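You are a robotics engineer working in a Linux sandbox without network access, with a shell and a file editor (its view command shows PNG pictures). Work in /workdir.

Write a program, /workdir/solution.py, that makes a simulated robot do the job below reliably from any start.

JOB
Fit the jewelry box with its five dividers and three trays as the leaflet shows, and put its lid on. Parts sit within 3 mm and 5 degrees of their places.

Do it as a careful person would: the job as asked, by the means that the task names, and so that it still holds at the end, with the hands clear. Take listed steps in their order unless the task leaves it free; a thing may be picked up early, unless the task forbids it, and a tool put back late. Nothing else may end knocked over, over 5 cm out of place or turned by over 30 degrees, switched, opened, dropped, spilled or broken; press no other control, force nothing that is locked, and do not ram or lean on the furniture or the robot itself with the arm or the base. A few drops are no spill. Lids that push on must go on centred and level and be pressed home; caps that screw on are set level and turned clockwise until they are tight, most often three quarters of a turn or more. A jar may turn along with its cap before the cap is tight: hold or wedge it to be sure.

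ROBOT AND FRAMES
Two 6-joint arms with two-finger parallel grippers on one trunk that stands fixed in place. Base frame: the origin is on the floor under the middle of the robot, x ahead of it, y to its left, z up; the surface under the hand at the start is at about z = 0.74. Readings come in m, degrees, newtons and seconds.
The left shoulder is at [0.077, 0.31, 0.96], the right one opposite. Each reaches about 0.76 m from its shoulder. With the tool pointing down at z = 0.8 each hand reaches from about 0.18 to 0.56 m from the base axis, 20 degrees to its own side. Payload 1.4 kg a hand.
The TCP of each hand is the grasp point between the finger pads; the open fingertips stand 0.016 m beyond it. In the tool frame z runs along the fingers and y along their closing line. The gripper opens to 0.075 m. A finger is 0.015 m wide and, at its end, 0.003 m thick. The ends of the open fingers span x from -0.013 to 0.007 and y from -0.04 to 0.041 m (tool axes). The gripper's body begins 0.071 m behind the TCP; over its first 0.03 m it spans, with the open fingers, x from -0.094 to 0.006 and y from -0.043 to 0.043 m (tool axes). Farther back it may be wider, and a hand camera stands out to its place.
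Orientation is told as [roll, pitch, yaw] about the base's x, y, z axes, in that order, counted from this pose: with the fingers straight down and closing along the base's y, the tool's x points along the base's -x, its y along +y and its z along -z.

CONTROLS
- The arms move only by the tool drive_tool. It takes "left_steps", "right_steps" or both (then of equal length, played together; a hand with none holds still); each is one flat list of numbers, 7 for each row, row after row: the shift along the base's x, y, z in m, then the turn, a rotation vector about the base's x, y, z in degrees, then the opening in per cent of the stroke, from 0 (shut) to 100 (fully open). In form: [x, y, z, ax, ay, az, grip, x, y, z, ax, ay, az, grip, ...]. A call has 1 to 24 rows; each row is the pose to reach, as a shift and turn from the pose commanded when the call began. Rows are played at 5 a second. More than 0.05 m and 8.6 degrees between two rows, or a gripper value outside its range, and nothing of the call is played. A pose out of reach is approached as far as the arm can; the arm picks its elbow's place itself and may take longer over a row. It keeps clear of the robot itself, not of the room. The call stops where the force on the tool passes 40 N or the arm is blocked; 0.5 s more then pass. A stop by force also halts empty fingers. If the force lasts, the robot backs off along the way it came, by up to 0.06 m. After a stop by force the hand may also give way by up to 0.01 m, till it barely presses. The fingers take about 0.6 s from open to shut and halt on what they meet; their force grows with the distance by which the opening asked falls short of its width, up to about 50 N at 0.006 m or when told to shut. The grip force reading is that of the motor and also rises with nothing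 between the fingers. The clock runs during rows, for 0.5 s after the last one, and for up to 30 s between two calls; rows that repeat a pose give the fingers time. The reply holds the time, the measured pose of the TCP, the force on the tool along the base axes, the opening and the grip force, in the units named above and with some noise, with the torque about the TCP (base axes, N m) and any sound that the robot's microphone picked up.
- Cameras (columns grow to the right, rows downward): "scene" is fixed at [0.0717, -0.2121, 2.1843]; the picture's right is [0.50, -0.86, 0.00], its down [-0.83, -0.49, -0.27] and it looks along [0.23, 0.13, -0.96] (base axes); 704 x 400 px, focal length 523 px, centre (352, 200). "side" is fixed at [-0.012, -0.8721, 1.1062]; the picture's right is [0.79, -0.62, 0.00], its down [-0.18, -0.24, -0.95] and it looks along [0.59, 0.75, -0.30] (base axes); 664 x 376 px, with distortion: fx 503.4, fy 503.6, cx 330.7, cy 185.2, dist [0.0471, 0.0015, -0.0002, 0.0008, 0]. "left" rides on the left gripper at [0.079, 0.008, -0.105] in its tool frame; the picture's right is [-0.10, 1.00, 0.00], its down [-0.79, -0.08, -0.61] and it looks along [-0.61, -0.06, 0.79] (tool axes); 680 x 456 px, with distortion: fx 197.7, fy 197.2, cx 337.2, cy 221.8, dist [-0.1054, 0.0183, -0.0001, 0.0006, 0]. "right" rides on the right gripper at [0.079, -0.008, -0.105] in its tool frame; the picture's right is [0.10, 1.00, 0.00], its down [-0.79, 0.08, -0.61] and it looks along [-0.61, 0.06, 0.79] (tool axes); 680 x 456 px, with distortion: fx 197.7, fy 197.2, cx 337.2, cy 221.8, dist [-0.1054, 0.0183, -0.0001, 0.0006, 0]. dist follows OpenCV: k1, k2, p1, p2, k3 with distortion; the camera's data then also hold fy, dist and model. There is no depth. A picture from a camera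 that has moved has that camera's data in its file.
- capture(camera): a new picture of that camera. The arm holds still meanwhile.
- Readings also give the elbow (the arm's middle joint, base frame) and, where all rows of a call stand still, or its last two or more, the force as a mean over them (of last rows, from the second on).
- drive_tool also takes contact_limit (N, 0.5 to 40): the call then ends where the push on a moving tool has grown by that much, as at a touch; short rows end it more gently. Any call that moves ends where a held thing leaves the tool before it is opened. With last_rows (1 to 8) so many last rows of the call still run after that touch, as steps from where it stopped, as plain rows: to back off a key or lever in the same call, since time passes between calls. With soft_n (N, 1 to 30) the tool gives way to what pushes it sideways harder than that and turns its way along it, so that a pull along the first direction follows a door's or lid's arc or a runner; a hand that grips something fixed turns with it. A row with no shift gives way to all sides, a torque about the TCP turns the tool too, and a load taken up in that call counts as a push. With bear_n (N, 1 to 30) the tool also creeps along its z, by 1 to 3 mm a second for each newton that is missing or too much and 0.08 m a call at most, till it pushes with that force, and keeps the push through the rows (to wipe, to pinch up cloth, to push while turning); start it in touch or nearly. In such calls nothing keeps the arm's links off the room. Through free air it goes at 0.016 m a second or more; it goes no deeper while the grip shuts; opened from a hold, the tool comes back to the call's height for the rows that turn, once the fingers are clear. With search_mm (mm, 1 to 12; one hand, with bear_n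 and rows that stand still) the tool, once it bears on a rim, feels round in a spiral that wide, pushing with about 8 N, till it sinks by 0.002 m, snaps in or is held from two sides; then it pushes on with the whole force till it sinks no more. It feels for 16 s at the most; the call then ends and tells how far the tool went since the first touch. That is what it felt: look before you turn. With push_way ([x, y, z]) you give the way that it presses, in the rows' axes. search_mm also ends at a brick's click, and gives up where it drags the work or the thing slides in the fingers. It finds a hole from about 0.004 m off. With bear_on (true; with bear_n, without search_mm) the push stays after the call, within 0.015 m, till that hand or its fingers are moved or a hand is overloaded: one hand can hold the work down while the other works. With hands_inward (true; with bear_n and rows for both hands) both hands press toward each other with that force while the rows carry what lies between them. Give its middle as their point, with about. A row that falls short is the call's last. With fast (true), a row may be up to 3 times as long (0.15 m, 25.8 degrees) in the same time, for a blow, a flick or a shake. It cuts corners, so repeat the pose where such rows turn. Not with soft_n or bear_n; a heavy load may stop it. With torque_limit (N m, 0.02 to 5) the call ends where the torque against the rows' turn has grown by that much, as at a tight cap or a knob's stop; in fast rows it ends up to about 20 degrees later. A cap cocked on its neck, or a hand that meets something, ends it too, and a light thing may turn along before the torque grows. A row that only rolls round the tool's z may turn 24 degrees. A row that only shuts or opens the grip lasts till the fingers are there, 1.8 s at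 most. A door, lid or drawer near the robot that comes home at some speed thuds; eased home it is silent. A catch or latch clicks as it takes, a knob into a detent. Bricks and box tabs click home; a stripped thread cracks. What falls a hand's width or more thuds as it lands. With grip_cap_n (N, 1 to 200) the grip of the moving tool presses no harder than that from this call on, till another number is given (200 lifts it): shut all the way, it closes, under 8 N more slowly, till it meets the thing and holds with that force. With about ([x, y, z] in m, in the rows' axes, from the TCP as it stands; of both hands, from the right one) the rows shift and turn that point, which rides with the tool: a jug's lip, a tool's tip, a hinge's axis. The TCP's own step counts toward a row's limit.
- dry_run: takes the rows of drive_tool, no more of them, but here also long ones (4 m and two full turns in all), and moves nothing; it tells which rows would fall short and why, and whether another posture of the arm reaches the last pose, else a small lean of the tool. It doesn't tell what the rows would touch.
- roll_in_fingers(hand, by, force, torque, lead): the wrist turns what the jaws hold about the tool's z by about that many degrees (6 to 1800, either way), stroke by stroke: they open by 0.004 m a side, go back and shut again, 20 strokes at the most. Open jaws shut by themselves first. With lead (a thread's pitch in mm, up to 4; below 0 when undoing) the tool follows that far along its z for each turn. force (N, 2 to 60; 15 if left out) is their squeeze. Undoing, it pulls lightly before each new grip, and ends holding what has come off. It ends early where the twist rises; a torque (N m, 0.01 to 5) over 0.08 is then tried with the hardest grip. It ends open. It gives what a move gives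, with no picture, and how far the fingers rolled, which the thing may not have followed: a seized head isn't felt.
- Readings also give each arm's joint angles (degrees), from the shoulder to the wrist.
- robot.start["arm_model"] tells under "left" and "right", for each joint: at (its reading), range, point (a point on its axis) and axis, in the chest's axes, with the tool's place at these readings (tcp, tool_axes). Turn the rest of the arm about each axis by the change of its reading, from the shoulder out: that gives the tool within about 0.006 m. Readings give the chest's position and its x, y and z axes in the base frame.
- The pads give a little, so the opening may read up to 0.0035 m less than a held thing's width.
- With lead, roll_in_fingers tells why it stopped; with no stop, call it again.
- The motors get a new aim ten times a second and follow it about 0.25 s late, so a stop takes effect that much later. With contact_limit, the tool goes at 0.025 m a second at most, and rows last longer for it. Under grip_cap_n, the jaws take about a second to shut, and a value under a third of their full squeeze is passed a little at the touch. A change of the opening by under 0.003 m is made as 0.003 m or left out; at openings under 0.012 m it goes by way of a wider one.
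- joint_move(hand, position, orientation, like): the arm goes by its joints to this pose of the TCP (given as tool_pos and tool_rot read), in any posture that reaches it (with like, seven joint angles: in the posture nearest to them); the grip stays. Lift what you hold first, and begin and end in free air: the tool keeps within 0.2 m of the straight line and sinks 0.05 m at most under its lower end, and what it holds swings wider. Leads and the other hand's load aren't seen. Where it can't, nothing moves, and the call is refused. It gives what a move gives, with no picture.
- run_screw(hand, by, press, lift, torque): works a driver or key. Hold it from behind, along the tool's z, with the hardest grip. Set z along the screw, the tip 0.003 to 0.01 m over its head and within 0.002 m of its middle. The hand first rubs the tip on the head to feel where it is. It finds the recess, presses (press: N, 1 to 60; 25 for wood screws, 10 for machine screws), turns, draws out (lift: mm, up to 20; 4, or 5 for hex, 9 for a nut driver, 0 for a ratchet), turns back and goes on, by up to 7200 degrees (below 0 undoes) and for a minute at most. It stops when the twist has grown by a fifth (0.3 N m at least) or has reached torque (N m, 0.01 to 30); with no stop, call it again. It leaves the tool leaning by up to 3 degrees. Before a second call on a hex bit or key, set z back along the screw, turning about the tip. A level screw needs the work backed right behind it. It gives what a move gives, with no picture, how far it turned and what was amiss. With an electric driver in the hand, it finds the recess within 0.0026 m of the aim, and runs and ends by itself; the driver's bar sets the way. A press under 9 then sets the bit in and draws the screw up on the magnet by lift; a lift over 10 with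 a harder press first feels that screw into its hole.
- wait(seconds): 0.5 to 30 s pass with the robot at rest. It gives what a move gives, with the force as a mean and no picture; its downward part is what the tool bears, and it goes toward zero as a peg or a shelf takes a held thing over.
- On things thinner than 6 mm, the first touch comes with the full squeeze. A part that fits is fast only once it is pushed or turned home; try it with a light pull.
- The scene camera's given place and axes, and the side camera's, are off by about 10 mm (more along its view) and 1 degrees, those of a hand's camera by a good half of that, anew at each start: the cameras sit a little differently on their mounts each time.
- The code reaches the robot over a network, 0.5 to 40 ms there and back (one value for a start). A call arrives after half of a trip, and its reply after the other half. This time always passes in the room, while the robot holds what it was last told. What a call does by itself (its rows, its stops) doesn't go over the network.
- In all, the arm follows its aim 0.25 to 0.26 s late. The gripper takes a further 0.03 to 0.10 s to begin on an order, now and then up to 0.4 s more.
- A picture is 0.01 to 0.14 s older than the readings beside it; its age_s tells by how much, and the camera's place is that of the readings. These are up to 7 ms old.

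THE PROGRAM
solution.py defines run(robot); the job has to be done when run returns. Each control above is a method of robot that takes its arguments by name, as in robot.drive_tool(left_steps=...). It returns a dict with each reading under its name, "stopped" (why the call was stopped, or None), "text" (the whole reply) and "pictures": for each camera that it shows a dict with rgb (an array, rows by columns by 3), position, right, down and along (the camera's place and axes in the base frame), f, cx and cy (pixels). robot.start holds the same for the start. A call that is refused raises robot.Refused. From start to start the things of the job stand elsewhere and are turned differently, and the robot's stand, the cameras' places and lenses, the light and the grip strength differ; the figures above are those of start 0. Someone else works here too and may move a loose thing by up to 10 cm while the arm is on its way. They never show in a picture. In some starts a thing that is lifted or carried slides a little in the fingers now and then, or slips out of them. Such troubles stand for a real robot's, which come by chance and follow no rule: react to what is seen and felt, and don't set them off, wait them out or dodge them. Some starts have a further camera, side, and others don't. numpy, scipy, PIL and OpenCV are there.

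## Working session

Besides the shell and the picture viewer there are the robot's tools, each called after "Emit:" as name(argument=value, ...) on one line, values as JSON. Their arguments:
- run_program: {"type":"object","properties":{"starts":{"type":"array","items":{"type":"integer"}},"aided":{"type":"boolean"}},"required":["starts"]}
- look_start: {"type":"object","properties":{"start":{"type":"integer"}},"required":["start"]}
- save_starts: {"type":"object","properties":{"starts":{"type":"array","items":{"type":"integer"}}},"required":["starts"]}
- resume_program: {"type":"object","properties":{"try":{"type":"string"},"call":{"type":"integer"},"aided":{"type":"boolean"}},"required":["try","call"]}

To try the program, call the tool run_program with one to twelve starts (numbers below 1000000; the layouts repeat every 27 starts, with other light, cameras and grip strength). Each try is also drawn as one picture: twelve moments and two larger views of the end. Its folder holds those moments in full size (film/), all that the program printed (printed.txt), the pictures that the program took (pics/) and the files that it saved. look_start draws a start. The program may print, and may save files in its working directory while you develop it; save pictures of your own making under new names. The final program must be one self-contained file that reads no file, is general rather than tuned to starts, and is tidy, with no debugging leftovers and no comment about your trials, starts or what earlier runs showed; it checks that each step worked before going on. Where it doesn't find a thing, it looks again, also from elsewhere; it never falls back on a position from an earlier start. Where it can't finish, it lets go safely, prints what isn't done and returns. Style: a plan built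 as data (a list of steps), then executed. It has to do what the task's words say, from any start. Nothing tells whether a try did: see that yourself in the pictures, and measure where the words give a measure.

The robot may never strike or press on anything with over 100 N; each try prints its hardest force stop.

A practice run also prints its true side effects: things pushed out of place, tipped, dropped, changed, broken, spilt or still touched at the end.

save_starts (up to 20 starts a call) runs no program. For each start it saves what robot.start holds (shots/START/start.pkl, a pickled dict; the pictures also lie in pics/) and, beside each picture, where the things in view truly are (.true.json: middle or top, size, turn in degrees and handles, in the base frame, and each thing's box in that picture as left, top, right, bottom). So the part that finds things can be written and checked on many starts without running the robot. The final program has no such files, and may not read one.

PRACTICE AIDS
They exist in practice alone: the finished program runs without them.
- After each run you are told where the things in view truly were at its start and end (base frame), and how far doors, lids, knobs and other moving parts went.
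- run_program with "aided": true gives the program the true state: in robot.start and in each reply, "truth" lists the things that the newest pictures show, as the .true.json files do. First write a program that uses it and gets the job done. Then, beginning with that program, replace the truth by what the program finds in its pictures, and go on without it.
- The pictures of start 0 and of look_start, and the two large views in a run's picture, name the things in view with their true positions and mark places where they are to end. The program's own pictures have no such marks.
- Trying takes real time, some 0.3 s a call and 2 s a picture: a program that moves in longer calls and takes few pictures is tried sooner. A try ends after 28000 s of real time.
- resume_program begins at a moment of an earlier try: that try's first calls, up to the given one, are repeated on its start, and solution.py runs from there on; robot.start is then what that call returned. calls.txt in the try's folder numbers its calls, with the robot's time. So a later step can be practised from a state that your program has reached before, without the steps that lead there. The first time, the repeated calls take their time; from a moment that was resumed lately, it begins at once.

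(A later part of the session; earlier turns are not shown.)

Emit:
run_program(starts=[13,25,22,1,4,8,10,15], aided=true)

```text
start 13: the program ran to its end; ended at 1061 s after 974 calls; force stops 0; side effects: none; picture: runs/020_start13/film.png
truly, at the start (base frame, m): jewelry box middle [0.458, -0.024, 0.771], turned -82.0 degrees; long divider middle [0.555, 0.284, 0.763], turned -94.0 degrees; long divider middle [0.603, 0.281, 0.763], turned -94.0 degrees; short divider middle [0.411, 0.295, 0.763], turned -94.0 degrees; short divider middle [0.459, 0.291, 0.763], turned -94.0 degrees; short divider middle [0.507, 0.288, 0.763], turned -94.0 degrees; red-lined tray middle [0.401, -0.435, 0.758], turned -110.0 degrees; green-lined tray middle [0.617, -0.167, 0.758], turned -173.0 degrees; blue-lined tray middle [0.457, -0.335, 0.758], turned 91.0 degrees; jewelry box lid middle [0.673, -0.376, 0.766], turned 0.0 degrees; tray board middle [0.523, -0.309, 0.744], turned -91.0 degrees; divider board middle [0.531, 0.286, 0.749], turned -94.0 degrees
truly, at the end (base frame, m): jewelry box middle [0.39, 0.001, 0.771], turned -104.0 degrees; long divider middle [0.41, -0.003, 0.762], turned 76.0 degrees; long divider middle [0.37, 0.006, 0.762], turned 76.0 degrees; short divider middle [0.38, -0.042, 0.762], turned 166.0 degrees; short divider middle [0.39, 0.002, 0.762], turned 166.0 degrees; short divider middle [0.401, 0.045, 0.762], turned 167.0 degrees; red-lined tray middle [0.405, 0.059, 0.785], turned -103.0 degrees; green-lined tray middle [0.391, 0.001, 0.785], turned -104.0 degrees; blue-lined tray middle [0.377, -0.056, 0.785], turned 76.0 degrees; jewelry box lid middle [0.391, 0.0, 0.814], turned 76.0 degrees; tray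 board middle [0.523, -0.309, 0.744], turned -91.0 degrees; divider board middle [0.531, 0.286, 0.749], turned -94.0 degrees
#540 put the red tray on the left: the red does not go down
#624 put the red tray on the left: the red does not go down
#676 put the red tray on the left: the red does not sit in its place
#900 put the lid on: dropped on purpose
#974 done
#974 end t=1061 real=1346

start 25: the program ran to its end; ended at 1054 s after 1062 calls; force stops 0; side effects: none; picture: runs/020_start25/film.png
truly, at the start (base frame, m): jewelry box middle [0.549, 0.094, 0.771], turned -113.0 degrees; long divider middle [0.617, 0.385, 0.763], turned -90.0 degrees; long divider middle [0.665, 0.385, 0.763], turned -90.0 degrees; short divider middle [0.473, 0.385, 0.763], turned -90.0 degrees; short divider middle [0.521, 0.385, 0.763], turned -90.0 degrees; short divider middle [0.569, 0.385, 0.763], turned -90.0 degrees; red-lined tray middle [0.368, -0.313, 0.756], turned -96.0 degrees; green-lined tray middle [0.36, -0.041, 0.753], turned 86.0 degrees; blue-lined tray middle [0.45, -0.182, 0.758], turned 72.0 degrees; jewelry box lid middle [0.7, -0.264, 0.766], turned 27.0 degrees; tray board middle [0.548, -0.221, 0.744], turned -94.0 degrees; divider board middle [0.593, 0.385, 0.749], turned -90.0 degrees
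truly, at the end (base frame, m): jewelry box middle [0.342, 0.124, 0.771], turned -102.0 degrees; long divider middle [0.362, 0.12, 0.762], turned -102.0 degrees; long divider middle [0.322, 0.129, 0.762], turned -102.0 degrees; short divider middle [0.333, 0.081, 0.762], turned 168.0 degrees; short divider middle [0.342, 0.124, 0.762], turned 168.0 degrees; short divider middle [0.352, 0.168, 0.762], turned -12.0 degrees; red-lined tray middle [0.356, 0.183, 0.785], turned -102.0 degrees; green-lined tray middle [0.342, 0.124, 0.785], turned 78.0 degrees; blue-lined tray middle [0.33, 0.066, 0.785], turned 78.0 degrees; jewelry box lid middle [0.342, 0.124, 0.814], turned 78.0 degrees; divider board middle [0.586, 0.384, 0.749], turned -90.0 degrees
#48 fit the far long divider: the fingers did not get round the long
#536 put the red tray on the left: the red is not where it was
#776 put the lid on: dropped on purpose
#1015 put the lid on: the lid does not pass the rim
#1062 done
#1062 end t=1054 real=1314

start 22: the program ran to its end; ended at 779 s after 749 calls; force stops 0; side effects: none; picture: runs/020_start22/film.png
truly, at the start (base frame, m): jewelry box middle [0.466, 0.167, 0.771], turned -78.0 degrees; long divider middle [0.55, 0.446, 0.763], turned -90.0 degrees; long divider middle [0.598, 0.446, 0.763], turned -90.0 degrees; short divider middle [0.406, 0.445, 0.763], turned -90.0 degrees; short divider middle [0.454, 0.445, 0.763], turned -90.0 degrees; short divider middle [0.502, 0.445, 0.763], turned -90.0 degrees; red-lined tray middle [0.299, -0.308, 0.749], turned 48.0 degrees; green-lined tray middle [0.462, -0.025, 0.755], turned 91.0 degrees; blue-lined tray middle [0.453, -0.177, 0.758], turned -90.0 degrees; jewelry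 box lid middle [0.692, -0.216, 0.766], turned -30.0 degrees; tray board middle [0.535, -0.177, 0.744], turned -90.0 degrees; divider board middle [0.526, 0.446, 0.749], turned -90.0 degrees
truly, at the end (base frame, m): jewelry box middle [0.309, 0.092, 0.771], turned -102.0 degrees; long divider middle [0.33, 0.088, 0.762], turned -102.0 degrees; long divider middle [0.289, 0.096, 0.762], turned -102.0 degrees; short divider middle [0.3, 0.048, 0.762], turned 168.0 degrees; short divider middle [0.309, 0.092, 0.762], turned 168.0 degrees; short divider middle [0.319, 0.137, 0.762], turned -12.0 degrees; red-lined tray middle [0.322, 0.15, 0.785], turned 78.0 degrees; green-lined tray middle [0.31, 0.093, 0.785], turned 78.0 degrees; blue-lined tray middle [0.296, 0.034, 0.785], turned -102.0 degrees; jewelry box lid middle [0.31, 0.093, 0.814], turned 78.0 degrees; divider board middle [0.528, 0.446, 0.749], turned -90.0 degrees
#423 put the red tray on the left: the red is not where it was
#679 put the lid on: dropped on purpose
#749 done
#749 end t=779 real=968

start 1: the program ran to its end; ended at 790 s after 760 calls; force stops 0; side effects: none; picture: runs/020_start1/film.png
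truly, at the start (base frame, m): jewelry box middle [0.503, 0.11, 0.771], turned -72.0 degrees; long divider middle [0.594, 0.389, 0.763], turned -92.0 degrees; long divider middle [0.642, 0.387, 0.763], turned -92.0 degrees; short divider middle [0.45, 0.395, 0.763], turned -92.0 degrees; short divider middle [0.498, 0.393, 0.763], turned -92.0 degrees; short divider middle [0.546, 0.391, 0.763], turned -92.0 degrees; red-lined tray middle [0.545, -0.28, 0.758], turned 35.0 degrees; green-lined tray middle [0.683, 0.01, 0.749], turned -117.0 degrees; blue-lined tray middle [0.471, -0.121, 0.758], turned 48.0 degrees; jewelry box lid middle [0.706, -0.259, 0.766], turned 78.0 degrees; tray board middle [0.579, -0.215, 0.744], turned -92.0 degrees
truly, at the end (base frame, m): jewelry box middle [0.393, 0.047, 0.771], turned -79.0 degrees; long divider middle [0.413, 0.051, 0.762], turned -79.0 degrees; long divider middle [0.373, 0.043, 0.762], turned -79.0 degrees; short divider middle [0.402, 0.003, 0.762], turned -169.0 degrees; short divider middle [0.393, 0.047, 0.762], turned -168.0 degrees; short divider middle [0.385, 0.091, 0.762], turned -169.0 degrees; red-lined tray middle [0.382, 0.106, 0.785], turned 101.0 degrees; green-lined tray middle [0.394, 0.046, 0.785], turned -79.0 degrees; blue-lined tray middle [0.405, -0.011, 0.785], turned 101.0 degrees; jewelry box lid middle [0.394, 0.048, 0.814], turned 101.0 degrees; divider board middle [0.572, 0.39, 0.749], turned -92.0 degrees
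#194 fit the right short divider: the left arm stopped: stopped in row 4 (left hand): the held thing left the tool; the commanded pose is now the measured one
#204 fit the right short divider: the short is not where it was
#666 put the lid on: the right arm stopped: stopped in row 4 (right hand): the held thing left the tool; the commanded pose is now the measured one
#760 done
#760 end t=790 real=952

start 4: the program ran to its end; ended at 882 s after 832 calls; force stops 0; side effects: none; picture: runs/020_start4/film.png
truly, at the start (base frame, m): jewelry box middle [0.485, 0.013, 0.771], turned -76.0 degrees; long divider middle [0.546, 0.294, 0.763], turned -95.0 degrees; long divider middle [0.593, 0.29, 0.763], turned -95.0 degrees; short divider middle [0.402, 0.305, 0.763], turned -95.0 degrees; short divider middle [0.45, 0.302, 0.763], turned -95.0 degrees; short divider middle [0.498, 0.298, 0.763], turned -95.0 degrees; red-lined tray middle [0.433, -0.412, 0.758], turned 165.0 degrees; green-lined tray middle [0.294, -0.125, 0.749], turned -29.0 degrees; blue-lined tray middle [0.432, -0.286, 0.758], turned -90.0 degrees; jewelry box lid middle [0.603, -0.244, 0.766], turned 82.0 degrees; tray board middle [0.514, -0.285, 0.744], turned -90.0 degrees; divider board middle [0.522, 0.296, 0.749], turned -95.0 degrees
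truly, at the end (base frame, m): jewelry box middle [0.362, 0.046, 0.771], turned -98.0 degrees; long divider middle [0.383, 0.043, 0.762], turned 82.0 degrees; long divider middle [0.342, 0.049, 0.762], turned -98.0 degrees; short divider middle [0.357, 0.002, 0.762], turned 172.0 degrees; short divider middle [0.362, 0.046, 0.762], turned 172.0 degrees; short divider middle [0.369, 0.091, 0.762], turned 172.0 degrees; red-lined tray middle [0.371, 0.105, 0.785], turned -98.0 degrees; green-lined tray middle [0.363, 0.045, 0.785], turned -98.0 degrees; blue-lined tray middle [0.355, -0.013, 0.785], turned -98.0 degrees; jewelry box lid middle [0.361, 0.038, 0.817], turned 82.0 degrees; divider board middle [0.521, 0.296, 0.749], turned -95.0 degrees; tray board middle [0.514, -0.285, 0.744], turned -90.0 degrees
#580 put the green tray in the middle: the green does not sit in its place
#738 put the lid on: dropped on purpose
#832 done
#832 end t=882 real=1136

start 8: the program ran to its end; ended at 955 s after 946 calls; force stops 0; side effects: none; picture: runs/020_start8/film.png
truly, at the start (base frame, m): jewelry box middle [0.516, 0.114, 0.771], turned -59.0 degrees; long divider middle [0.599, 0.417, 0.763], turned -84.0 degrees; long divider middle [0.647, 0.423, 0.763], turned -84.0 degrees; short divider middle [0.456, 0.402, 0.763], turned -84.0 degrees; short divider middle [0.504, 0.407, 0.763], turned -84.0 degrees; short divider middle [0.551, 0.412, 0.763], turned -84.0 degrees; red-lined tray middle [0.451, -0.348, 0.758], turned -148.0 degrees; green-lined tray middle [0.625, -0.09, 0.755], turned -93.0 degrees; blue-lined tray middle [0.44, -0.175, 0.758], turned 78.0 degrees; jewelry box lid middle [0.629, -0.291, 0.766], turned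 73.0 degrees; tray board middle [0.544, -0.234, 0.744], turned -98.0 degrees; divider board middle [0.575, 0.415, 0.749], turned -84.0 degrees
truly, at the end (base frame, m): jewelry box middle [0.391, 0.047, 0.771], turned -88.0 degrees; long divider middle [0.411, 0.048, 0.762], turned -88.0 degrees; long divider middle [0.37, 0.047, 0.762], turned -88.0 degrees; short divider middle [0.392, 0.002, 0.762], turned -178.0 degrees; short divider middle [0.391, 0.048, 0.762], turned -178.0 degrees; short divider middle [0.389, 0.092, 0.762], turned 2.0 degrees; red-lined tray middle [0.389, 0.107, 0.785], turned -88.0 degrees; green-lined tray middle [0.392, 0.047, 0.785], turned -88.0 degrees; blue-lined tray middle [0.394, -0.011, 0.785], turned 92.0 degrees; jewelry box lid middle [0.391, 0.047, 0.814], turned 92.0 degrees; divider board middle [0.573, 0.415, 0.749], turned -84.0 degrees; tray board middle [0.544, -0.234, 0.744], turned -98.0 degrees
#568 put the red tray on the left: the red does not sit in its place
#794 put the lid on: dropped on purpose
#946 done
#946 end t=955 real=1193

start 10: the program ran to its end; ended at 828 s after 780 calls; force stops 0; side effects: none; picture: runs/020_start10/film.png
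truly, at the start (base frame, m): jewelry box middle [0.475, 0.163, 0.771], turned -105.0 degrees; long divider middle [0.541, 0.452, 0.763], turned -88.0 degrees; long divider middle [0.589, 0.454, 0.763], turned -88.0 degrees; short divider middle [0.397, 0.447, 0.763], turned -88.0 degrees; short divider middle [0.445, 0.449, 0.763], turned -88.0 degrees; short divider middle [0.493, 0.45, 0.763], turned -88.0 degrees; red-lined tray middle [0.363, -0.255, 0.758], turned 86.0 degrees; green-lined tray middle [0.311, -0.038, 0.754], turned 23.0 degrees; blue-lined tray middle [0.444, -0.115, 0.758], turned -104.0 degrees; jewelry box lid middle [0.64, -0.212, 0.766], turned -96.0 degrees; divider board middle [0.517, 0.451, 0.749], turned -88.0 degrees; tray board middle [0.511, -0.138, 0.744], turned -93.0 degrees
truly, at the end (base frame, m): jewelry box middle [0.324, 0.123, 0.771], turned -91.0 degrees; long divider middle [0.344, 0.123, 0.762], turned -91.0 degrees; long divider middle [0.303, 0.123, 0.762], turned -91.0 degrees; short divider middle [0.323, 0.077, 0.762], turned 179.0 degrees; short divider middle [0.324, 0.123, 0.762], turned 179.0 degrees; short divider middle [0.325, 0.168, 0.762], turned 179.0 degrees; red-lined tray middle [0.325, 0.182, 0.785], turned 89.0 degrees; green-lined tray middle [0.323, 0.122, 0.785], turned -91.0 degrees; blue-lined tray middle [0.323, 0.062, 0.785], turned -91.0 degrees; jewelry box lid middle [0.324, 0.123, 0.814], turned -91.0 degrees; divider board middle [0.517, 0.451, 0.749], turned -88.0 degrees
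#683 put the lid on: dropped on purpose
#780 done
#780 end t=828 real=1052

start 15: the program ran to its end; ended at 189 s after 58 calls; force stops 0; side effects: none; picture: runs/020_start15/film.png
truly, at the start (base frame, m): jewelry box middle [0.559, 0.089, 0.771], turned -70.0 degrees; long divider middle [0.593, 0.418, 0.763], turned -83.0 degrees; long divider middle [0.641, 0.424, 0.763], turned -83.0 degrees; short divider middle [0.45, 0.401, 0.763], turned -83.0 degrees; short divider middle [0.498, 0.407, 0.763], turned -83.0 degrees; short divider middle [0.545, 0.412, 0.763], turned -83.0 degrees; red-lined tray middle [0.419, -0.368, 0.756], turned -83.0 degrees; green-lined tray middle [0.499, -0.093, 0.758], turned 75.0 degrees; blue-lined tray middle [0.491, -0.274, 0.758], turned -112.0 degrees; jewelry box lid middle [0.682, -0.246, 0.766], turned 176.0 degrees; tray board middle [0.568, -0.234, 0.744], turned -98.0 degrees
truly, at the end (base frame, m): jewelry box middle [0.559, 0.089, 0.771], turned -70.0 degrees; long divider middle [0.593, 0.418, 0.763], turned -83.0 degrees; long divider middle [0.641, 0.424, 0.763], turned -83.0 degrees; short divider middle [0.45, 0.401, 0.763], turned -83.0 degrees; short divider middle [0.498, 0.407, 0.763], turned -83.0 degrees; short divider middle [0.545, 0.412, 0.763], turned -83.0 degrees; red-lined tray middle [0.419, -0.368, 0.756], turned -83.0 degrees; green-lined tray middle [0.499, -0.093, 0.758], turned 75.0 degrees; blue-lined tray middle [0.491, -0.274, 0.758], turned -112.0 degrees; jewelry box lid middle [0.682, -0.246, 0.766], turned 176.0 degrees; divider board middle [0.569, 0.415, 0.749], turned -83.0 degrees
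#16 slide the box within reach of both arms: the box is not where it was
#25 slide the box within reach of both arms: the box is not where it was
#32 slide the box within reach of both arms: the box is not where it was
#40 slide the box within reach of both arms: the box is not where it was
#47 slide the box within reach of both arms: the box is not where it was
#55 slide the box within reach of both arms: the box is not where it was
#58 not done: slide the box within reach of both arms; fit the far long divider; fit the near long divider; fit the right short divider; fit the middle short divider; fit the left short divider; put the red tray on the left; put the green tray in the middle; put the blue tray on the right; put the lid on
#58 end t=190 real=194
```

```bash
cd /workdir && ls && wc -l src/*.py && ls runs | tail -20
```

```text
build.py
pics
runs
shots
solution.py
src
start0
tmp
  135 src/a_geometry.py
  146 src/b_shapes.py
  272 src/c_vision.py
   96 src/d_spot.py
   80 src/e_things.py
  158 src/f_arm.py
  333 src/g_cell.py
  418 src/h_work.py
  127 src/z_dev.py
 1765 total
018_start7
018_start9
019_start1
019_start10
019_start13
019_start15
019_start20
019_start22
019_start25
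019_start26
019_start4
019_start8
020_start1
020_start10
020_start13
020_start15
020_start22
020_start25
020_start4
020_start8
```

```bash
cd /workdir && cat src/a_geometry.py src/b_shapes.py src/c_vision.py
```

```text
"""Fit a jewelry box with its dividers and trays and put its lid on.

The scene camera finds the things roughly. Their edges in the hand cameras then
give their poses, which one Kalman filter keeps together with the errors of both
hands. Lengths are in metres, except in the tables of shapes and grips (mm).
"""
import functools
import itertools
from dataclasses import dataclass, replace

import cv2
import numpy as np
from scipy.spatial.transform import Rotation

MM, DEG = 1e-3, np.pi / 180
TABLE = 0.74
SIDE = {"left": 1, "right": -1}


# ---------------------------------------------------------------- geometry

def rot(vector):
    return Rotation.from_rotvec(vector).as_matrix()


def pose(p=(0, 0, 0), R=np.eye(3)):
    T = np.eye(4)
    T[:3, :3], T[:3, 3] = R, p
    return T


def shift(x=0.0, y=0.0, z=0.0):
    return pose((x, y, z))


def turn(axis, degrees):
    i, j = {"x": (1, 2), "y": (2, 0), "z": (0, 1)}[axis]
    T = np.eye(4)
    T[i, i] = T[j, j] = np.cos(degrees * DEG)
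    T[j, i] = np.sin(degrees * DEG)
    T[i, j] = -T[j, i]
    return T


def flat(x, y, z, yaw):
    return shift(x, y, z) @ turn("z", yaw)


def yaw_of(T):
    return np.arctan2(T[1, 0], T[0, 0]) / DEG


def inv(T):
    return pose(-T[:3, :3].T @ T[:3, 3], T[:3, :3].T)


def apply(T, points):
    return points @ T[:3, :3].T + T[:3, 3]


def as_pose(step):
    return pose(step[:3], rot(step[3:]))


def as_step(T):
    return np.r_[T[:3, 3], Rotation.from_matrix(T[:3, :3]).as_rotvec()]


def between(A, B):
    """Shift and rotation vector from pose A to pose B, in the axes that both are given in."""
    return as_step(pose(B[:3, 3] - A[:3, 3], B[:3, :3] @ A[:3, :3].T))


def moved(T, step):
    return pose(T[:3, 3] + step[:3], rot(step[3:]) @ T[:3, :3])


def carry_over(X):
    """The matrix that turns a small step about the axes of the pose X into one about the axes that X is given in."""
    R = X[:3, :3]
    return np.block([[R, np.cross(X[:3, 3], R.T).T], [0 * R, R]])


def spread(*values):
    """Standard deviations of a pose from three values in mm and three in degrees."""
    return np.array(values) * np.repeat([MM, DEG], 3)


def unit(vectors):
    return vectors / (np.linalg.norm(vectors, axis=-1, keepdims=True) + 1e-12)


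DOWN = turn("y", 180)


# ---------------------------------------------------------------- kinematics

UPPER_ARM, FOREARM, WRIST = 0.264, np.array([-0.06, 0, 0.245]), 0.074
TOOL = np.array([0.044, 0, 0.1663])
JOINT_RANGE = np.array([[-145, -85, 5, -85, 5, -115], [170, 115, 172, 85, 175, 115]])


def joints_for(hand, T):
    """Joint angles for a tool pose, and the margin (degrees) to the nearest limit of reach."""
    side = SIDE[hand]
    wrist = T[:3, 3] - T[:3, :3] @ TOOL - [0.06, 0.3 * side, 0.96]
    azimuth = np.arctan2(wrist[1], wrist[0])
    R = turn("z", -azimuth / DEG)[:3, :3] @ T[:3, :3]
    pitch = np.arctan2(R[0, 2], R[2, 2]) % (2 * np.pi)
    out = np.hypot(*wrist[:2]) - 0.02 - WRIST * np.sin(pitch)
    up = wrist[2] - WRIST * np.cos(pitch)
    fore = np.linalg.norm(FOREARM)
    cosine = (out ** 2 + up ** 2 - UPPER_ARM ** 2 - fore ** 2) / (2 * UPPER_ARM * fore)
    bend = np.arccos(np.clip(cosine, -1, 1))
    shoulder = np.arctan2(out, up) - np.arctan2(fore * np.sin(bend), UPPER_ARM + fore * np.cos(bend))
    elbow = bend + np.arctan2(-FOREARM[0], FOREARM[2])
    q = np.array([-side * azimuth, shoulder, elbow, pitch - shoulder - elbow,
                  np.pi / 2 + side * np.arcsin(np.clip(R[1, 2], -1, 1)),
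                  -side * np.arctan2(R[1, 0], R[1, 1])]) / DEG
    return q, min((q - JOINT_RANGE[0]).min(), (JOINT_RANGE[1] - q).min(), (0.985 - cosine) * 120)


def tool_at(hand, q):
    side = SIDE[hand]
    T = shift(0.06, 0.3 * side, 0.96) @ turn("z", -side * q[0]) @ shift(x=0.02)
    T = T @ turn("y", q[1]) @ shift(z=UPPER_ARM) @ turn("y", q[2]) @ pose(FOREARM)
    T = T @ turn("y", q[3]) @ shift(z=WRIST)
    return T @ turn("x", -side * (q[4] - 90)) @ turn("z", -side * q[5]) @ pose(TOOL)


def within_limits(hand, T):
    """The pose T, or one near it that keeps all joints inside their ranges."""
    return tool_at(hand, joints_for(hand, T)[0].clip(JOINT_RANGE[0] + 0.5, JOINT_RANGE[1] - 0.5))


# ---------------------------------------------------------------- shapes

# Colour of upward and of upright faces against the table: lightness, warmth, greenness (logarithms).
PAINTS = {
    "table": ((0, 0, 0), (0, 0, 0)),
    "board": ((-0.25, -0.55, 0), (-1.0, -0.4, 0)),
    "walnut": ((-1.0, 1.1, -0.25), (-2.2, 1.2, -0.3)),
    "bottom": ((-1.9, 1.1, -0.25), (-2.2, 1.2, -0.3)),
    "maple": ((0.95, 0.3, -0.05), (-0.2, 0.5, -0.05)),
    "cherry": ((0.0, 1.7, -0.2), (-1.3, 1.9, -0.3)),
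    "red": ((-1.5, 2.0, -1.2), (-1.3, 1.9, -0.3)),
    "green": ((-1.3, -0.35, 0.8), (-1.3, 1.9, -0.3)),
    "blue": ((-1.2, -1.9, -0.5), (-1.3, 1.9, -0.3)),
    "robot": ((-2.5, 0, 0), (-2.5, 0, 0)),
}
PAINT = {name: index for index, name in enumerate(PAINTS)}
COLOURS = np.array(list(PAINTS.values()), float)


class Shape:
    """A union of blocks, each given as (x range, y range, z range, paint)."""

    def __init__(self, blocks):
        corners = np.sort([block[:3] for block in blocks], axis=2) * MM
        self.lo, self.hi = corners[..., 0], corners[..., 1]
        self.paint = np.array([PAINT[block[3]] for block in blocks])
        self.bounds = np.array([self.lo.min(0), self.hi.max(0)])
        self.corners = np.array(list(itertools.product(*self.bounds.T)))

    def depth(self, points):
        """How deep each point lies in each block (negative outside)."""
        return np.minimum(points[..., None, :] - self.lo, self.hi - points[..., None, :]).min(-1)

    def outline(self, step):
        """Points on the blocks' edges and the axis along which each edge runs."""
        found = []
        for lo, hi in zip(self.lo, self.hi):
            for axis in range(3):
                count = max(1, round((hi[axis] - lo[axis]) / step))
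                ranges = list(zip(lo, hi))
                ranges[axis] = lo[axis] + (np.arange(count) + 0.5) / count * (hi[axis] - lo[axis])
                found += [(*point, axis) for point in itertools.product(*ranges)]
        found = np.array(found)
        return found[:, :3], found[:, 3].astype(int)

    def with_edges(self, step, radii=0):
        """Keep samples of the edges that can show, where the surface bends; a radius rounds a block's outer ones."""
        points, axes = self.outline(step * MM)
        u, v = np.eye(3)[(axes + 1) % 3], np.eye(3)[(axes + 2) % 3]
        quarters = np.array([a * u + b * v for a in (-1, 1) for b in (-1, 1)])
        filled = (self.depth(points + 1e-5 * quarters) > 0).any(-1)
        outward = -(quarters * filled[..., None]).sum(0) * (filled.sum(0) == 1)[:, None]
        bends = filled.sum(0) % 2 == 1
        self.points, self.along, self.outward = points[bends], np.eye(3)[axes[bends]], outward[bends]
        self.radii = np.broadcast_to(radii, len(self.lo))[self.depth(self.points).argmax(1)] * MM
        return self

    def rounded(self, which, across):
        """Where edge samples seem to lie for an eye that sees them with the given ways across."""
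        parts = self.outward[which] * across
        total, contour = parts.sum(1), abs(parts.sum(1)) > abs(parts).max(1)
        inset = self.radii[which] * np.where(contour, total - np.sign(total), 0.3 * total)
        return self.points[which] - inset[:, None] * across

    def cast(self, T, eye, rays):
        """Range, paint and uprightness of the face that each ray meets first."""
        origin, way = apply(inv(T), eye), (rays @ T[:3, :3])[:, None] + 1e-12
        a, b = (self.lo - origin) / way, (self.hi - origin) / way
        entry = np.minimum(a, b)
        near, far = entry.max(2), np.maximum(a, b).min(2)
        near = np.where((near < far) & (near > 0), near, np.inf)
        each, block = np.arange(len(rays)), near.argmin(1)
        return near[each, block], self.paint[block], abs(T[2, entry[each, block].argmax(1)]) < 0.7


def both(half):
    return -half, half


def spans(half, gaps, width):
    """The stretches from -half to half that the gaps leave."""
    ends = [-half] + [gap + side * width / 2 for gap in gaps for side in (-1, 1)] + [half]
    return list(zip(ends[::2], ends[1::2]))


SHORT_GROOVES, LONG_GROOVES = (-45, 0, 45), (-20.5, 20.5)
BOX_FLOOR, BOX_RIM, DIVIDER_HEIGHT, TRAY_HEIGHT = 8, 62, 27.6, 18
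SLOT = 7.1


def box_shape():
    wall = (BOX_FLOOR, BOX_RIM)
    blocks = [(both(100), both(70), (0, BOX_FLOOR), "bottom")]
    for s in (-1, 1):
        blocks += [((92.1 * s, 100 * s), both(70), wall, "walnut"), (both(92.1), (62.1 * s, 70 * s), wall, "walnut")]
        blocks += [(x, (59.1 * s, 62.1 * s), wall, "walnut") for x in spans(89.1, SHORT_GROOVES, SLOT)]
        blocks += [((89.1 * s, 92.1 * s), y, wall, "walnut") for y in spans(62.1, LONG_GROOVES, SLOT)]
    return Shape(blocks).with_edges(3, 0.4)


def divider_shape(length, slots, back, teeth):
    blocks = [(both(length / 2), both(3), back, "maple")]
    return Shape(blocks + [(x, both(3), teeth, "maple") for x in spans(length / 2, slots, SLOT)]).with_edges(2, 0.4)


def tray_shape(lining):
    wall = (3.3, TRAY_HEIGHT)
    blocks = [(both(29), both(58), (0, 3.3), lining), (both(25), both(3), wall, "cherry")]
    for s in (-1, 1):
        blocks += [((25 * s, 29 * s), both(58), wall, "cherry"), (both(25), (54 * s, 58 * s), wall, "cherry")]
    return Shape(blocks).with_edges(2, 0.6)


def lid_shape():
    return Shape([(both(88), both(58), (0, 5), "maple"), (both(100), both(70), (5, 12.8), "maple"),
                  (both(30), both(7), (12.9, 34), "walnut")]).with_edges(3, (0, 0.5, 4.6))


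BOARD = Shape([(both(140), both(160), (0, 9), "board")])


def gripper_shape(width, with_camera=True):
    """A close hull of the fingers, the gripper's body and its camera, in the tool frame."""
    blocks = [((-95, 8), both(47), (-101, -59), "robot"), ((-80, -8), both(40), (-280, -101), "robot")]
    blocks += [((-8, 102), both(24), (-150, -92), "robot")] * with_camera
    for s in (-1, 1):
        inner = s * width / MM / 2
        for back, thick, z in ((-9, 3.5, (10, 16.5)), (-18, 5.3, (0, 10)), (-30, 7.7, (-13, 0)),
                               (-46, 16, (-33, -13)), (-65, 26, (-59, -33))):
            blocks.append(((back, 6), (inner, inner + s * thick), z, "robot"))
    return Shape(blocks)


@functools.cache
def gripper_points(width):
    return gripper_shape(width).outline(12 * MM)[0]


# A finger's outline as its camera sees it: corners (y from the pad's face) and the way out of the finger.
FINGER_OUTLINE = (
    ([(5.3, 2.2, 15.9), (5.6, 3.3, 11.3), (5.8, 7.5, -13), (6, 15.8, -33), (5.8, 24.3, -53)], (0, 1, 0)),
    ([(0, 0.2, 14.4), (-6.2, 0.2, 13.7), (-18, 0.2, 0.3), (-32, 1.1, -15.6), (-43, 1.5, -30)], (-1, 0, 1)),
    ([(4.5, 0.2, 15.8), (4.5, 1.2, 15.6)], (0.3, 0, 1)),
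)


# ---------------------------------------------------------------- what is known

class Frame:
    """A pose, given in that of a parent frame or in the base frame."""

    def __init__(self, local=np.eye(4), parent=None):
        self.local, self.parent = local, parent

    @property
    def T(self):
        return self.parent.T @ self.local if self.parent else self.local

    def chain(self):
        return [self] + (self.parent.chain() if self.parent else [])


class Belief:
    """The joint uncertainty of frames, each about its own axes."""

    def __init__(self):
        self.slots, self.P = {}, np.zeros((0, 0))

    def reset(self, frame, sigma):
        if frame not in self.slots:
            self.slots[frame] = slice(len(self.P), len(self.P) + 6)
            self.P = np.pad(self.P, (0, 6))
        self.P[self.slots[frame]] = self.P[:, self.slots[frame]] = 0
        self.loosen(frame, sigma)

    def put(self, frame, T, parent, sigma):
        frame.local, frame.parent = inv(parent.T) @ T if parent else T, parent
        self.reset(frame, sigma)

    def loosen(self, frame, sigma, about=None):
        """Add doubt about the frame's own axes, or about those of another pose."""
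        root = np.diag(sigma) if about is None else carry_over(inv(frame.T) @ about) * sigma
        self.P[self.slots[frame], self.slots[frame]] += root @ root.T

    def lever(self, frame, seen_from):
        """How the errors of all frames move one frame as seen from another."""
        A = np.zeros((6, len(self.P)))
        for sign, chain in ((1, frame.chain()), (-1, seen_from.chain())):
            for link in filter(self.slots.get, chain):
                A[:, self.slots[link]] += sign * carry_over(inv(frame.T) @ link.T)
        return A

    def doubt(self, frame, seen_from):
        A = self.lever(frame, seen_from)
        return A @ self.P @ A.T + np.diag(spread(0.2, 0.2, 0.2, 0.15, 0.15, 0.15) ** 2)

    def learn(self, frame, seen_from, seen, information):
        """Take in the best estimate of one frame's pose in another, and the information behind it."""
        A, S = self.lever(frame, seen_from), self.doubt(frame, seen_from)
        own, before = A @ self.P @ A.T + 1e-12 * np.eye(6), inv(seen_from.T) @ frame.T
        goal = before @ as_pose(own @ np.linalg.solve(S, as_step(inv(before) @ seen)))
        for _ in range(3):
            rest = as_step(inv(frame.T) @ seen_from.T @ goal)
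            change = self.P @ A.T @ np.linalg.solve(own, rest)
            for link, slot in self.slots.items():
                link.local = link.local @ as_pose(change[slot])
        self.P -= self.P @ A.T @ np.linalg.solve(information @ S + np.eye(6), information) @ A @ self.P
        self.P = (self.P + self.P.T) / 2


# ---------------------------------------------------------------- pictures

FEATURES = np.array([[1 / 3, 1 / 3, 1 / 3], [1, 0, -1], [-0.5, 1, -0.5]], np.float32)
FEATURE_WEIGHTS = np.array([1, 1.3, 1.3], np.float32)
DARK = 0.004
RANDOM = np.random.default_rng(0)


def sample(image, pixels, mode=cv2.INTER_LINEAR):
    pixels = np.ascontiguousarray(pixels, np.float32)
    return cv2.remap(image, pixels, None, mode, borderMode=cv2.BORDER_REPLICATE)


class View:
    """A picture with its lens, the frame of its camera and the pixels that no gripper covers."""

    def __init__(self, picture, camera):
        self.camera, self.height, self.width = camera, *picture["rgb"].shape[:2]
        self.focal = np.array([picture["f"], picture.get("fy", picture["f"])])
        self.centre = np.array([picture["cx"], picture["cy"]]) - 0.5
        self.dist = picture.get("dist", np.zeros(5))
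        self.light = cv2.GaussianBlur((picture["rgb"].astype(np.float32) / 255) ** 2.2, (0, 0), 0.6)
        self.features = np.log(self.light + DARK) @ FEATURES.T
        self.free = np.zeros((self.height, self.width), np.uint8)
        self.free[4:-4, 4:-4] = 1
        smooth = cv2.GaussianBlur(self.features * FEATURE_WEIGHTS, (0, 0), 1.0)
        slopes = np.dstack([cv2.Sobel(smooth, cv2.CV_32F, *d) / 8 for d in ((1, 0), (0, 1))])
        self.slopes = slopes / (np.linalg.norm(slopes, axis=2, keepdims=True) + 0.08)

    def pixels(self, points):
        """Where points of the camera's frame show."""
        depth = np.maximum(points[..., 2], 1e-3)
        x, y = points[..., 0] / depth, points[..., 1] / depth
        k1, k2, p1, p2, k3 = self.dist
        r = np.minimum(x * x + y * y, 9)
        gain = 1 + r * (k1 + r * (k2 + r * k3))
        bent = [x * gain + 2 * p1 * x * y + p2 * (r + 2 * x * x), y * gain + p1 * (r + 2 * y * y) + 2 * p2 * x * y]
        return np.stack(bent, -1) * self.focal + self.centre

    def shows(self, pixels):
        column, row = np.moveaxis(np.clip(np.rint(pixels), 0, [self.width - 1, self.height - 1]).astype(int), -1, 0)
        return self.free[row, column] > 0

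    def cover(self, shape, M):
        """Mark the pixels behind a shape whose pose in the camera's frame is M."""
        mask = np.zeros_like(self.free)
        for lo, hi in zip(shape.lo, shape.hi):
            points = apply(M, np.array(list(itertools.product(*np.linspace(lo, hi, 4).T))))
            pixels = self.pixels(points[points[:, 2] > 0.01])
            if len(pixels) > 2:
                cv2.fillConvexPoly(mask, cv2.convexHull(np.rint(pixels).astype(np.int32)), 1)
        self.free[cv2.dilate(mask, np.ones((5, 5))) > 0] = 0

    def motion(self, M, points):
        """The pixels of a body's points, and how they move with the six freedoms of its pose M."""
        pixels = self.pixels(apply(M, points))
        slide = np.stack([self.pixels(apply(M, points + 1e-5 * axis)) - pixels for axis in np.eye(3)], -1) / 1e-5
        return pixels, np.concatenate([slide, np.cross(points[:, None], slide)], -1)


@dataclass
class Edges:
    """Edge samples of a body, with the step of colour that is expected along each one's way across."""
    points: np.ndarray
    along: np.ndarray
    across: np.ndarray
    contrast: np.ndarray
    plainness: np.ndarray   # how surely each one shows; faint ones vanish in shadows

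    def pick(self, which):
        return Edges(*(part[which] for part in vars(self).values()))

    def project(self, view, M):
        pixels, motion = view.motion(M, self.points)
        along, across = (np.einsum("nij,nj->ni", motion[..., :3], way) for way in (self.along, self.across))
        normals = unit(along[:, ::-1] * [-1, 1])
        return pixels, normals * np.sign((normals * across).sum(1))[:, None], motion


def visible_edges(view, camera, shape, T, bodies):
    """The edges of a shape that stand clear in a view of the bodies, a list of (shape, pose), from a camera pose."""
    eye, points = camera[:3, 3], apply(T, shape.points)
    sight = unit(points - eye)
    keep = view.shows(view.pixels(apply(inv(camera), points))) & (sight @ camera[:3, 2] > 0.35)
    keep &= abs((sight * (shape.along @ T[:3, :3].T)).sum(1)) < 0.96
    keep = np.flatnonzero(keep)
    sight, distance = sight[keep], np.linalg.norm(points[keep] - eye, axis=1)
    across = unit(np.cross(sight, shape.along[keep] @ T[:3, :3].T))
    rays = (sight + np.multiply.outer([-2.2, -0.02, 0.02, 2.2], across) / view.focal[0]).reshape(-1, 3)
    reach = np.where(rays[:, 2] < -1e-3, (TABLE - 1e-3 - eye[2]) / np.minimum(rays[:, 2], -1e-3), np.inf)
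    paint, upright = np.zeros((2, len(rays)), int)
    for body, pose_of_body in bodies:
        hit = body.cast(pose_of_body, eye, rays)
        nearer = hit[0] < reach
        reach[nearer], paint[nearer], upright[nearer] = (part[nearer] for part in hit)
    reach, paint, colour = reach.reshape(4, -1), paint.reshape(4, -1), COLOURS[paint, upright].reshape(4, -1, 3)
    contrast = (colour[2] - colour[1]) * FEATURE_WEIGHTS
    clear = (abs(reach[1:3].min(0) - distance) < 1.5 * MM) & (paint != PAINT["robot"]).all(0)
    clear &= np.linalg.norm(contrast, axis=1) > 0.5
    clear &= np.linalg.norm(colour[[0, 3]] - colour[[1, 2]], axis=2).max(0) < 0.5
    across = across @ T[:3, :3]
    plainness = np.minimum((contrast ** 2).sum(1) / 4, 1)
    return Edges(shape.rounded(keep, across), shape.along[keep], across, unit(contrast), plainness).pick(clear)


def guesses(view, edges, M, doubt, count=4):
    """A few unlike poses around M at which the picture's slopes agree with the edges."""
    edges = edges.pick(RANDOM.permutation(len(edges.points))[:130])
    pixels, normals, motion = edges.project(view, M)
    pattern = (normals[:, :, None] * edges.contrast[:, None]).reshape(-1, 6).astype(np.float32)
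    root = np.linalg.cholesky(doubt)
    motion = motion.reshape(-1, 6) @ root
    sizes, ways = np.linalg.svd(motion / len(pixels) ** 0.5, full_matrices=False)[1:]
    slopes = (view.slopes * view.free[..., None]).reshape(-1, 6)
    trials = RANDOM.normal(0, 1.3, (int(np.clip(60 * np.prod(np.maximum(sizes / 1.3, 1)), 200, 12000)), 6))
    for blur in (2.5, 1.5, 0.8, 0):
        spots = np.rint(pixels + (trials @ ways @ motion.T).reshape(len(trials), -1, 2)).astype(int)
        index = spots[..., 1].clip(0, view.height - 1) * view.width + spots[..., 0].clip(0, view.width - 1)
        scores = np.einsum("tnc,nc->t", slopes[index], pattern) / len(pixels) - 0.004 * (trials ** 2).sum(1)
        best, trials = [], trials[np.argsort(-scores)]
        while len(trials) and len(best) < (24 if blur else count):
            best.append(trials[0])
            trials = trials[np.linalg.norm((trials - trials[0]) * sizes, axis=1) > 2.5]
        noise = RANDOM.normal(0, 1, (60, len(best), 6)) * np.minimum(0.6 * blur / (sizes + 1e-9), 0.7)
        trials = np.concatenate([best, (best + noise).reshape(-1, 6)])
    return [M @ as_pose(root @ ways.T @ trial) for trial in best]


def edge_offsets(view, edges, pixels, normals, reach):
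    """For each sample the distance along its normal to the likeliest edge, and a weight for it."""
    steps = np.arange(-reach - 1, reach + 1.1, 0.5)
    line = pixels[:, None] + steps[:, None] * normals[:, None]
    aside = (normals[:, ::-1] * [-0.8, 0.8])[:, None]
    light = sum(sample(view.light, line + k * aside, cv2.INTER_CUBIC) for k in (-1, 0, 1)).clip(0) / 3 + DARK
    mix = ((edges.contrast * FEATURE_WEIGHTS) @ FEATURES)[:, None]
    strength = ((np.log(light[:, 2:]) - np.log(light[:, :-2])) * mix).sum(2)[:, 1:-1]
    light = light ** 0.78    # a blurred step is most nearly even in this measure
    slope = ((light[:, 2:] - light[:, :-2]) / light.mean(1, keepdims=True) * mix).sum(2)
    before, here, after, steps = slope[:, :-2], slope[:, 1:-1], slope[:, 2:], steps[2:-2]
    peaks = (here >= before) & (here > after) & (strength > 0.06)
    score = peaks * np.sqrt(abs(strength)) * np.exp(-0.5 * (steps / (0.6 * reach)) ** 2)
    at = np.arange(len(pixels)), score.argmax(1)
    bend = np.minimum(before[at] - 2 * here[at] + after[at], -1e-9)
    offsets = steps[at[1]] + np.clip(0.25 * (before[at] - after[at]) / bend, -0.5, 0.5)
    return offsets, peaks[at] * np.minimum(strength[at] / 0.25, 1) * view.shows(pixels)


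def adjust(M, expected, doubt, rows, misses, weights):
    """One step of least squares on a pose; gives the pose and the information in the measurements."""
    information, prior = rows.T @ (rows * weights[:, None]), np.linalg.inv(doubt)
    pull = rows.T @ (weights * misses) - prior @ as_step(inv(expected) @ M)
    return M @ as_pose(np.linalg.solve(information + prior, pull)), information


@dataclass
class Fit:
    M: np.ndarray
    information: np.ndarray
    agreement: float
    surprise: float

    def merit(self):
        return self.agreement - 0.004 * self.surprise


def refine(view, edges, M, expected, doubt):
    for reach in (3.5, 3, 2.5, 2, 2, 1.5, 1.5):
        pixels, normals, motion = edges.project(view, M)
        offsets, weights = edge_offsets(view, edges, pixels, normals, reach)
        rows = np.einsum("ni,nij->nj", normals, motion)
        weights = weights / (1 + (offsets / (0.33 * reach)) ** 2) / max(1, len(offsets) / 100)
        M, information = adjust(M, expected, doubt, rows, offsets, weights)
    away = as_step(inv(expected) @ M)
    shown = max(edges.plainness @ view.shows(pixels), 0.7 * edges.plainness.sum())
    agreement = edges.plainness @ ((weights > 0) & (abs(offsets) < 0.8)) / shown
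    return Fit(M, information, agreement, away @ np.linalg.solve(doubt, away))


def fit_edges(view, edges, expected, doubt, around=None):
    """The best fit of edges to a view, sought in the whole range of doubt or closer around a pose."""
    starts = guesses(view, edges, expected, doubt) if around is None else [around] + guesses(view, edges, around, doubt / 9)
    return max((refine(view, edges, M, expected, doubt) for M in starts), key=Fit.merit)


def finger_edges(width):
    points, along, across = [], [], []
    for (corners, outward), side in itertools.product(FINGER_OUTLINE, (-1, 1)):
        corners = (np.array(corners) * MM + [0, width / 2, 0]) * [1, side, 1]
        for a, b in zip(corners, corners[1:]):
            count = max(1, int(np.linalg.norm(b - a) / (2.5 * MM)))
            points += [a + (b - a) * (k + 0.5) / count for k in range(count)]
            along += [unit(b - a)] * count
            across += [np.multiply(outward, [1, side, 1])] * count
    return Edges(*map(np.array, (points, along, across, [(1.0, 0, 0)] * len(points))), np.ones(len(points)))


def camera_pose(picture):
    axes = np.array([picture["right"], picture["down"], picture["along"]], float).T
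    return pose(picture["position"], Rotation.from_matrix(axes).as_matrix())


def camera_mount(picture, told, width):
    """The told pose of a hand's camera in its tool frame, corrected by where the open fingers show."""
    root = carry_over(told) * spread(5, 5, 5, 0.2, 0.2, 0.2)
    fit = fit_edges(View(picture, None), finger_edges(width), inv(told), root @ root.T)
    return inv(fit.M), fit.agreement
```

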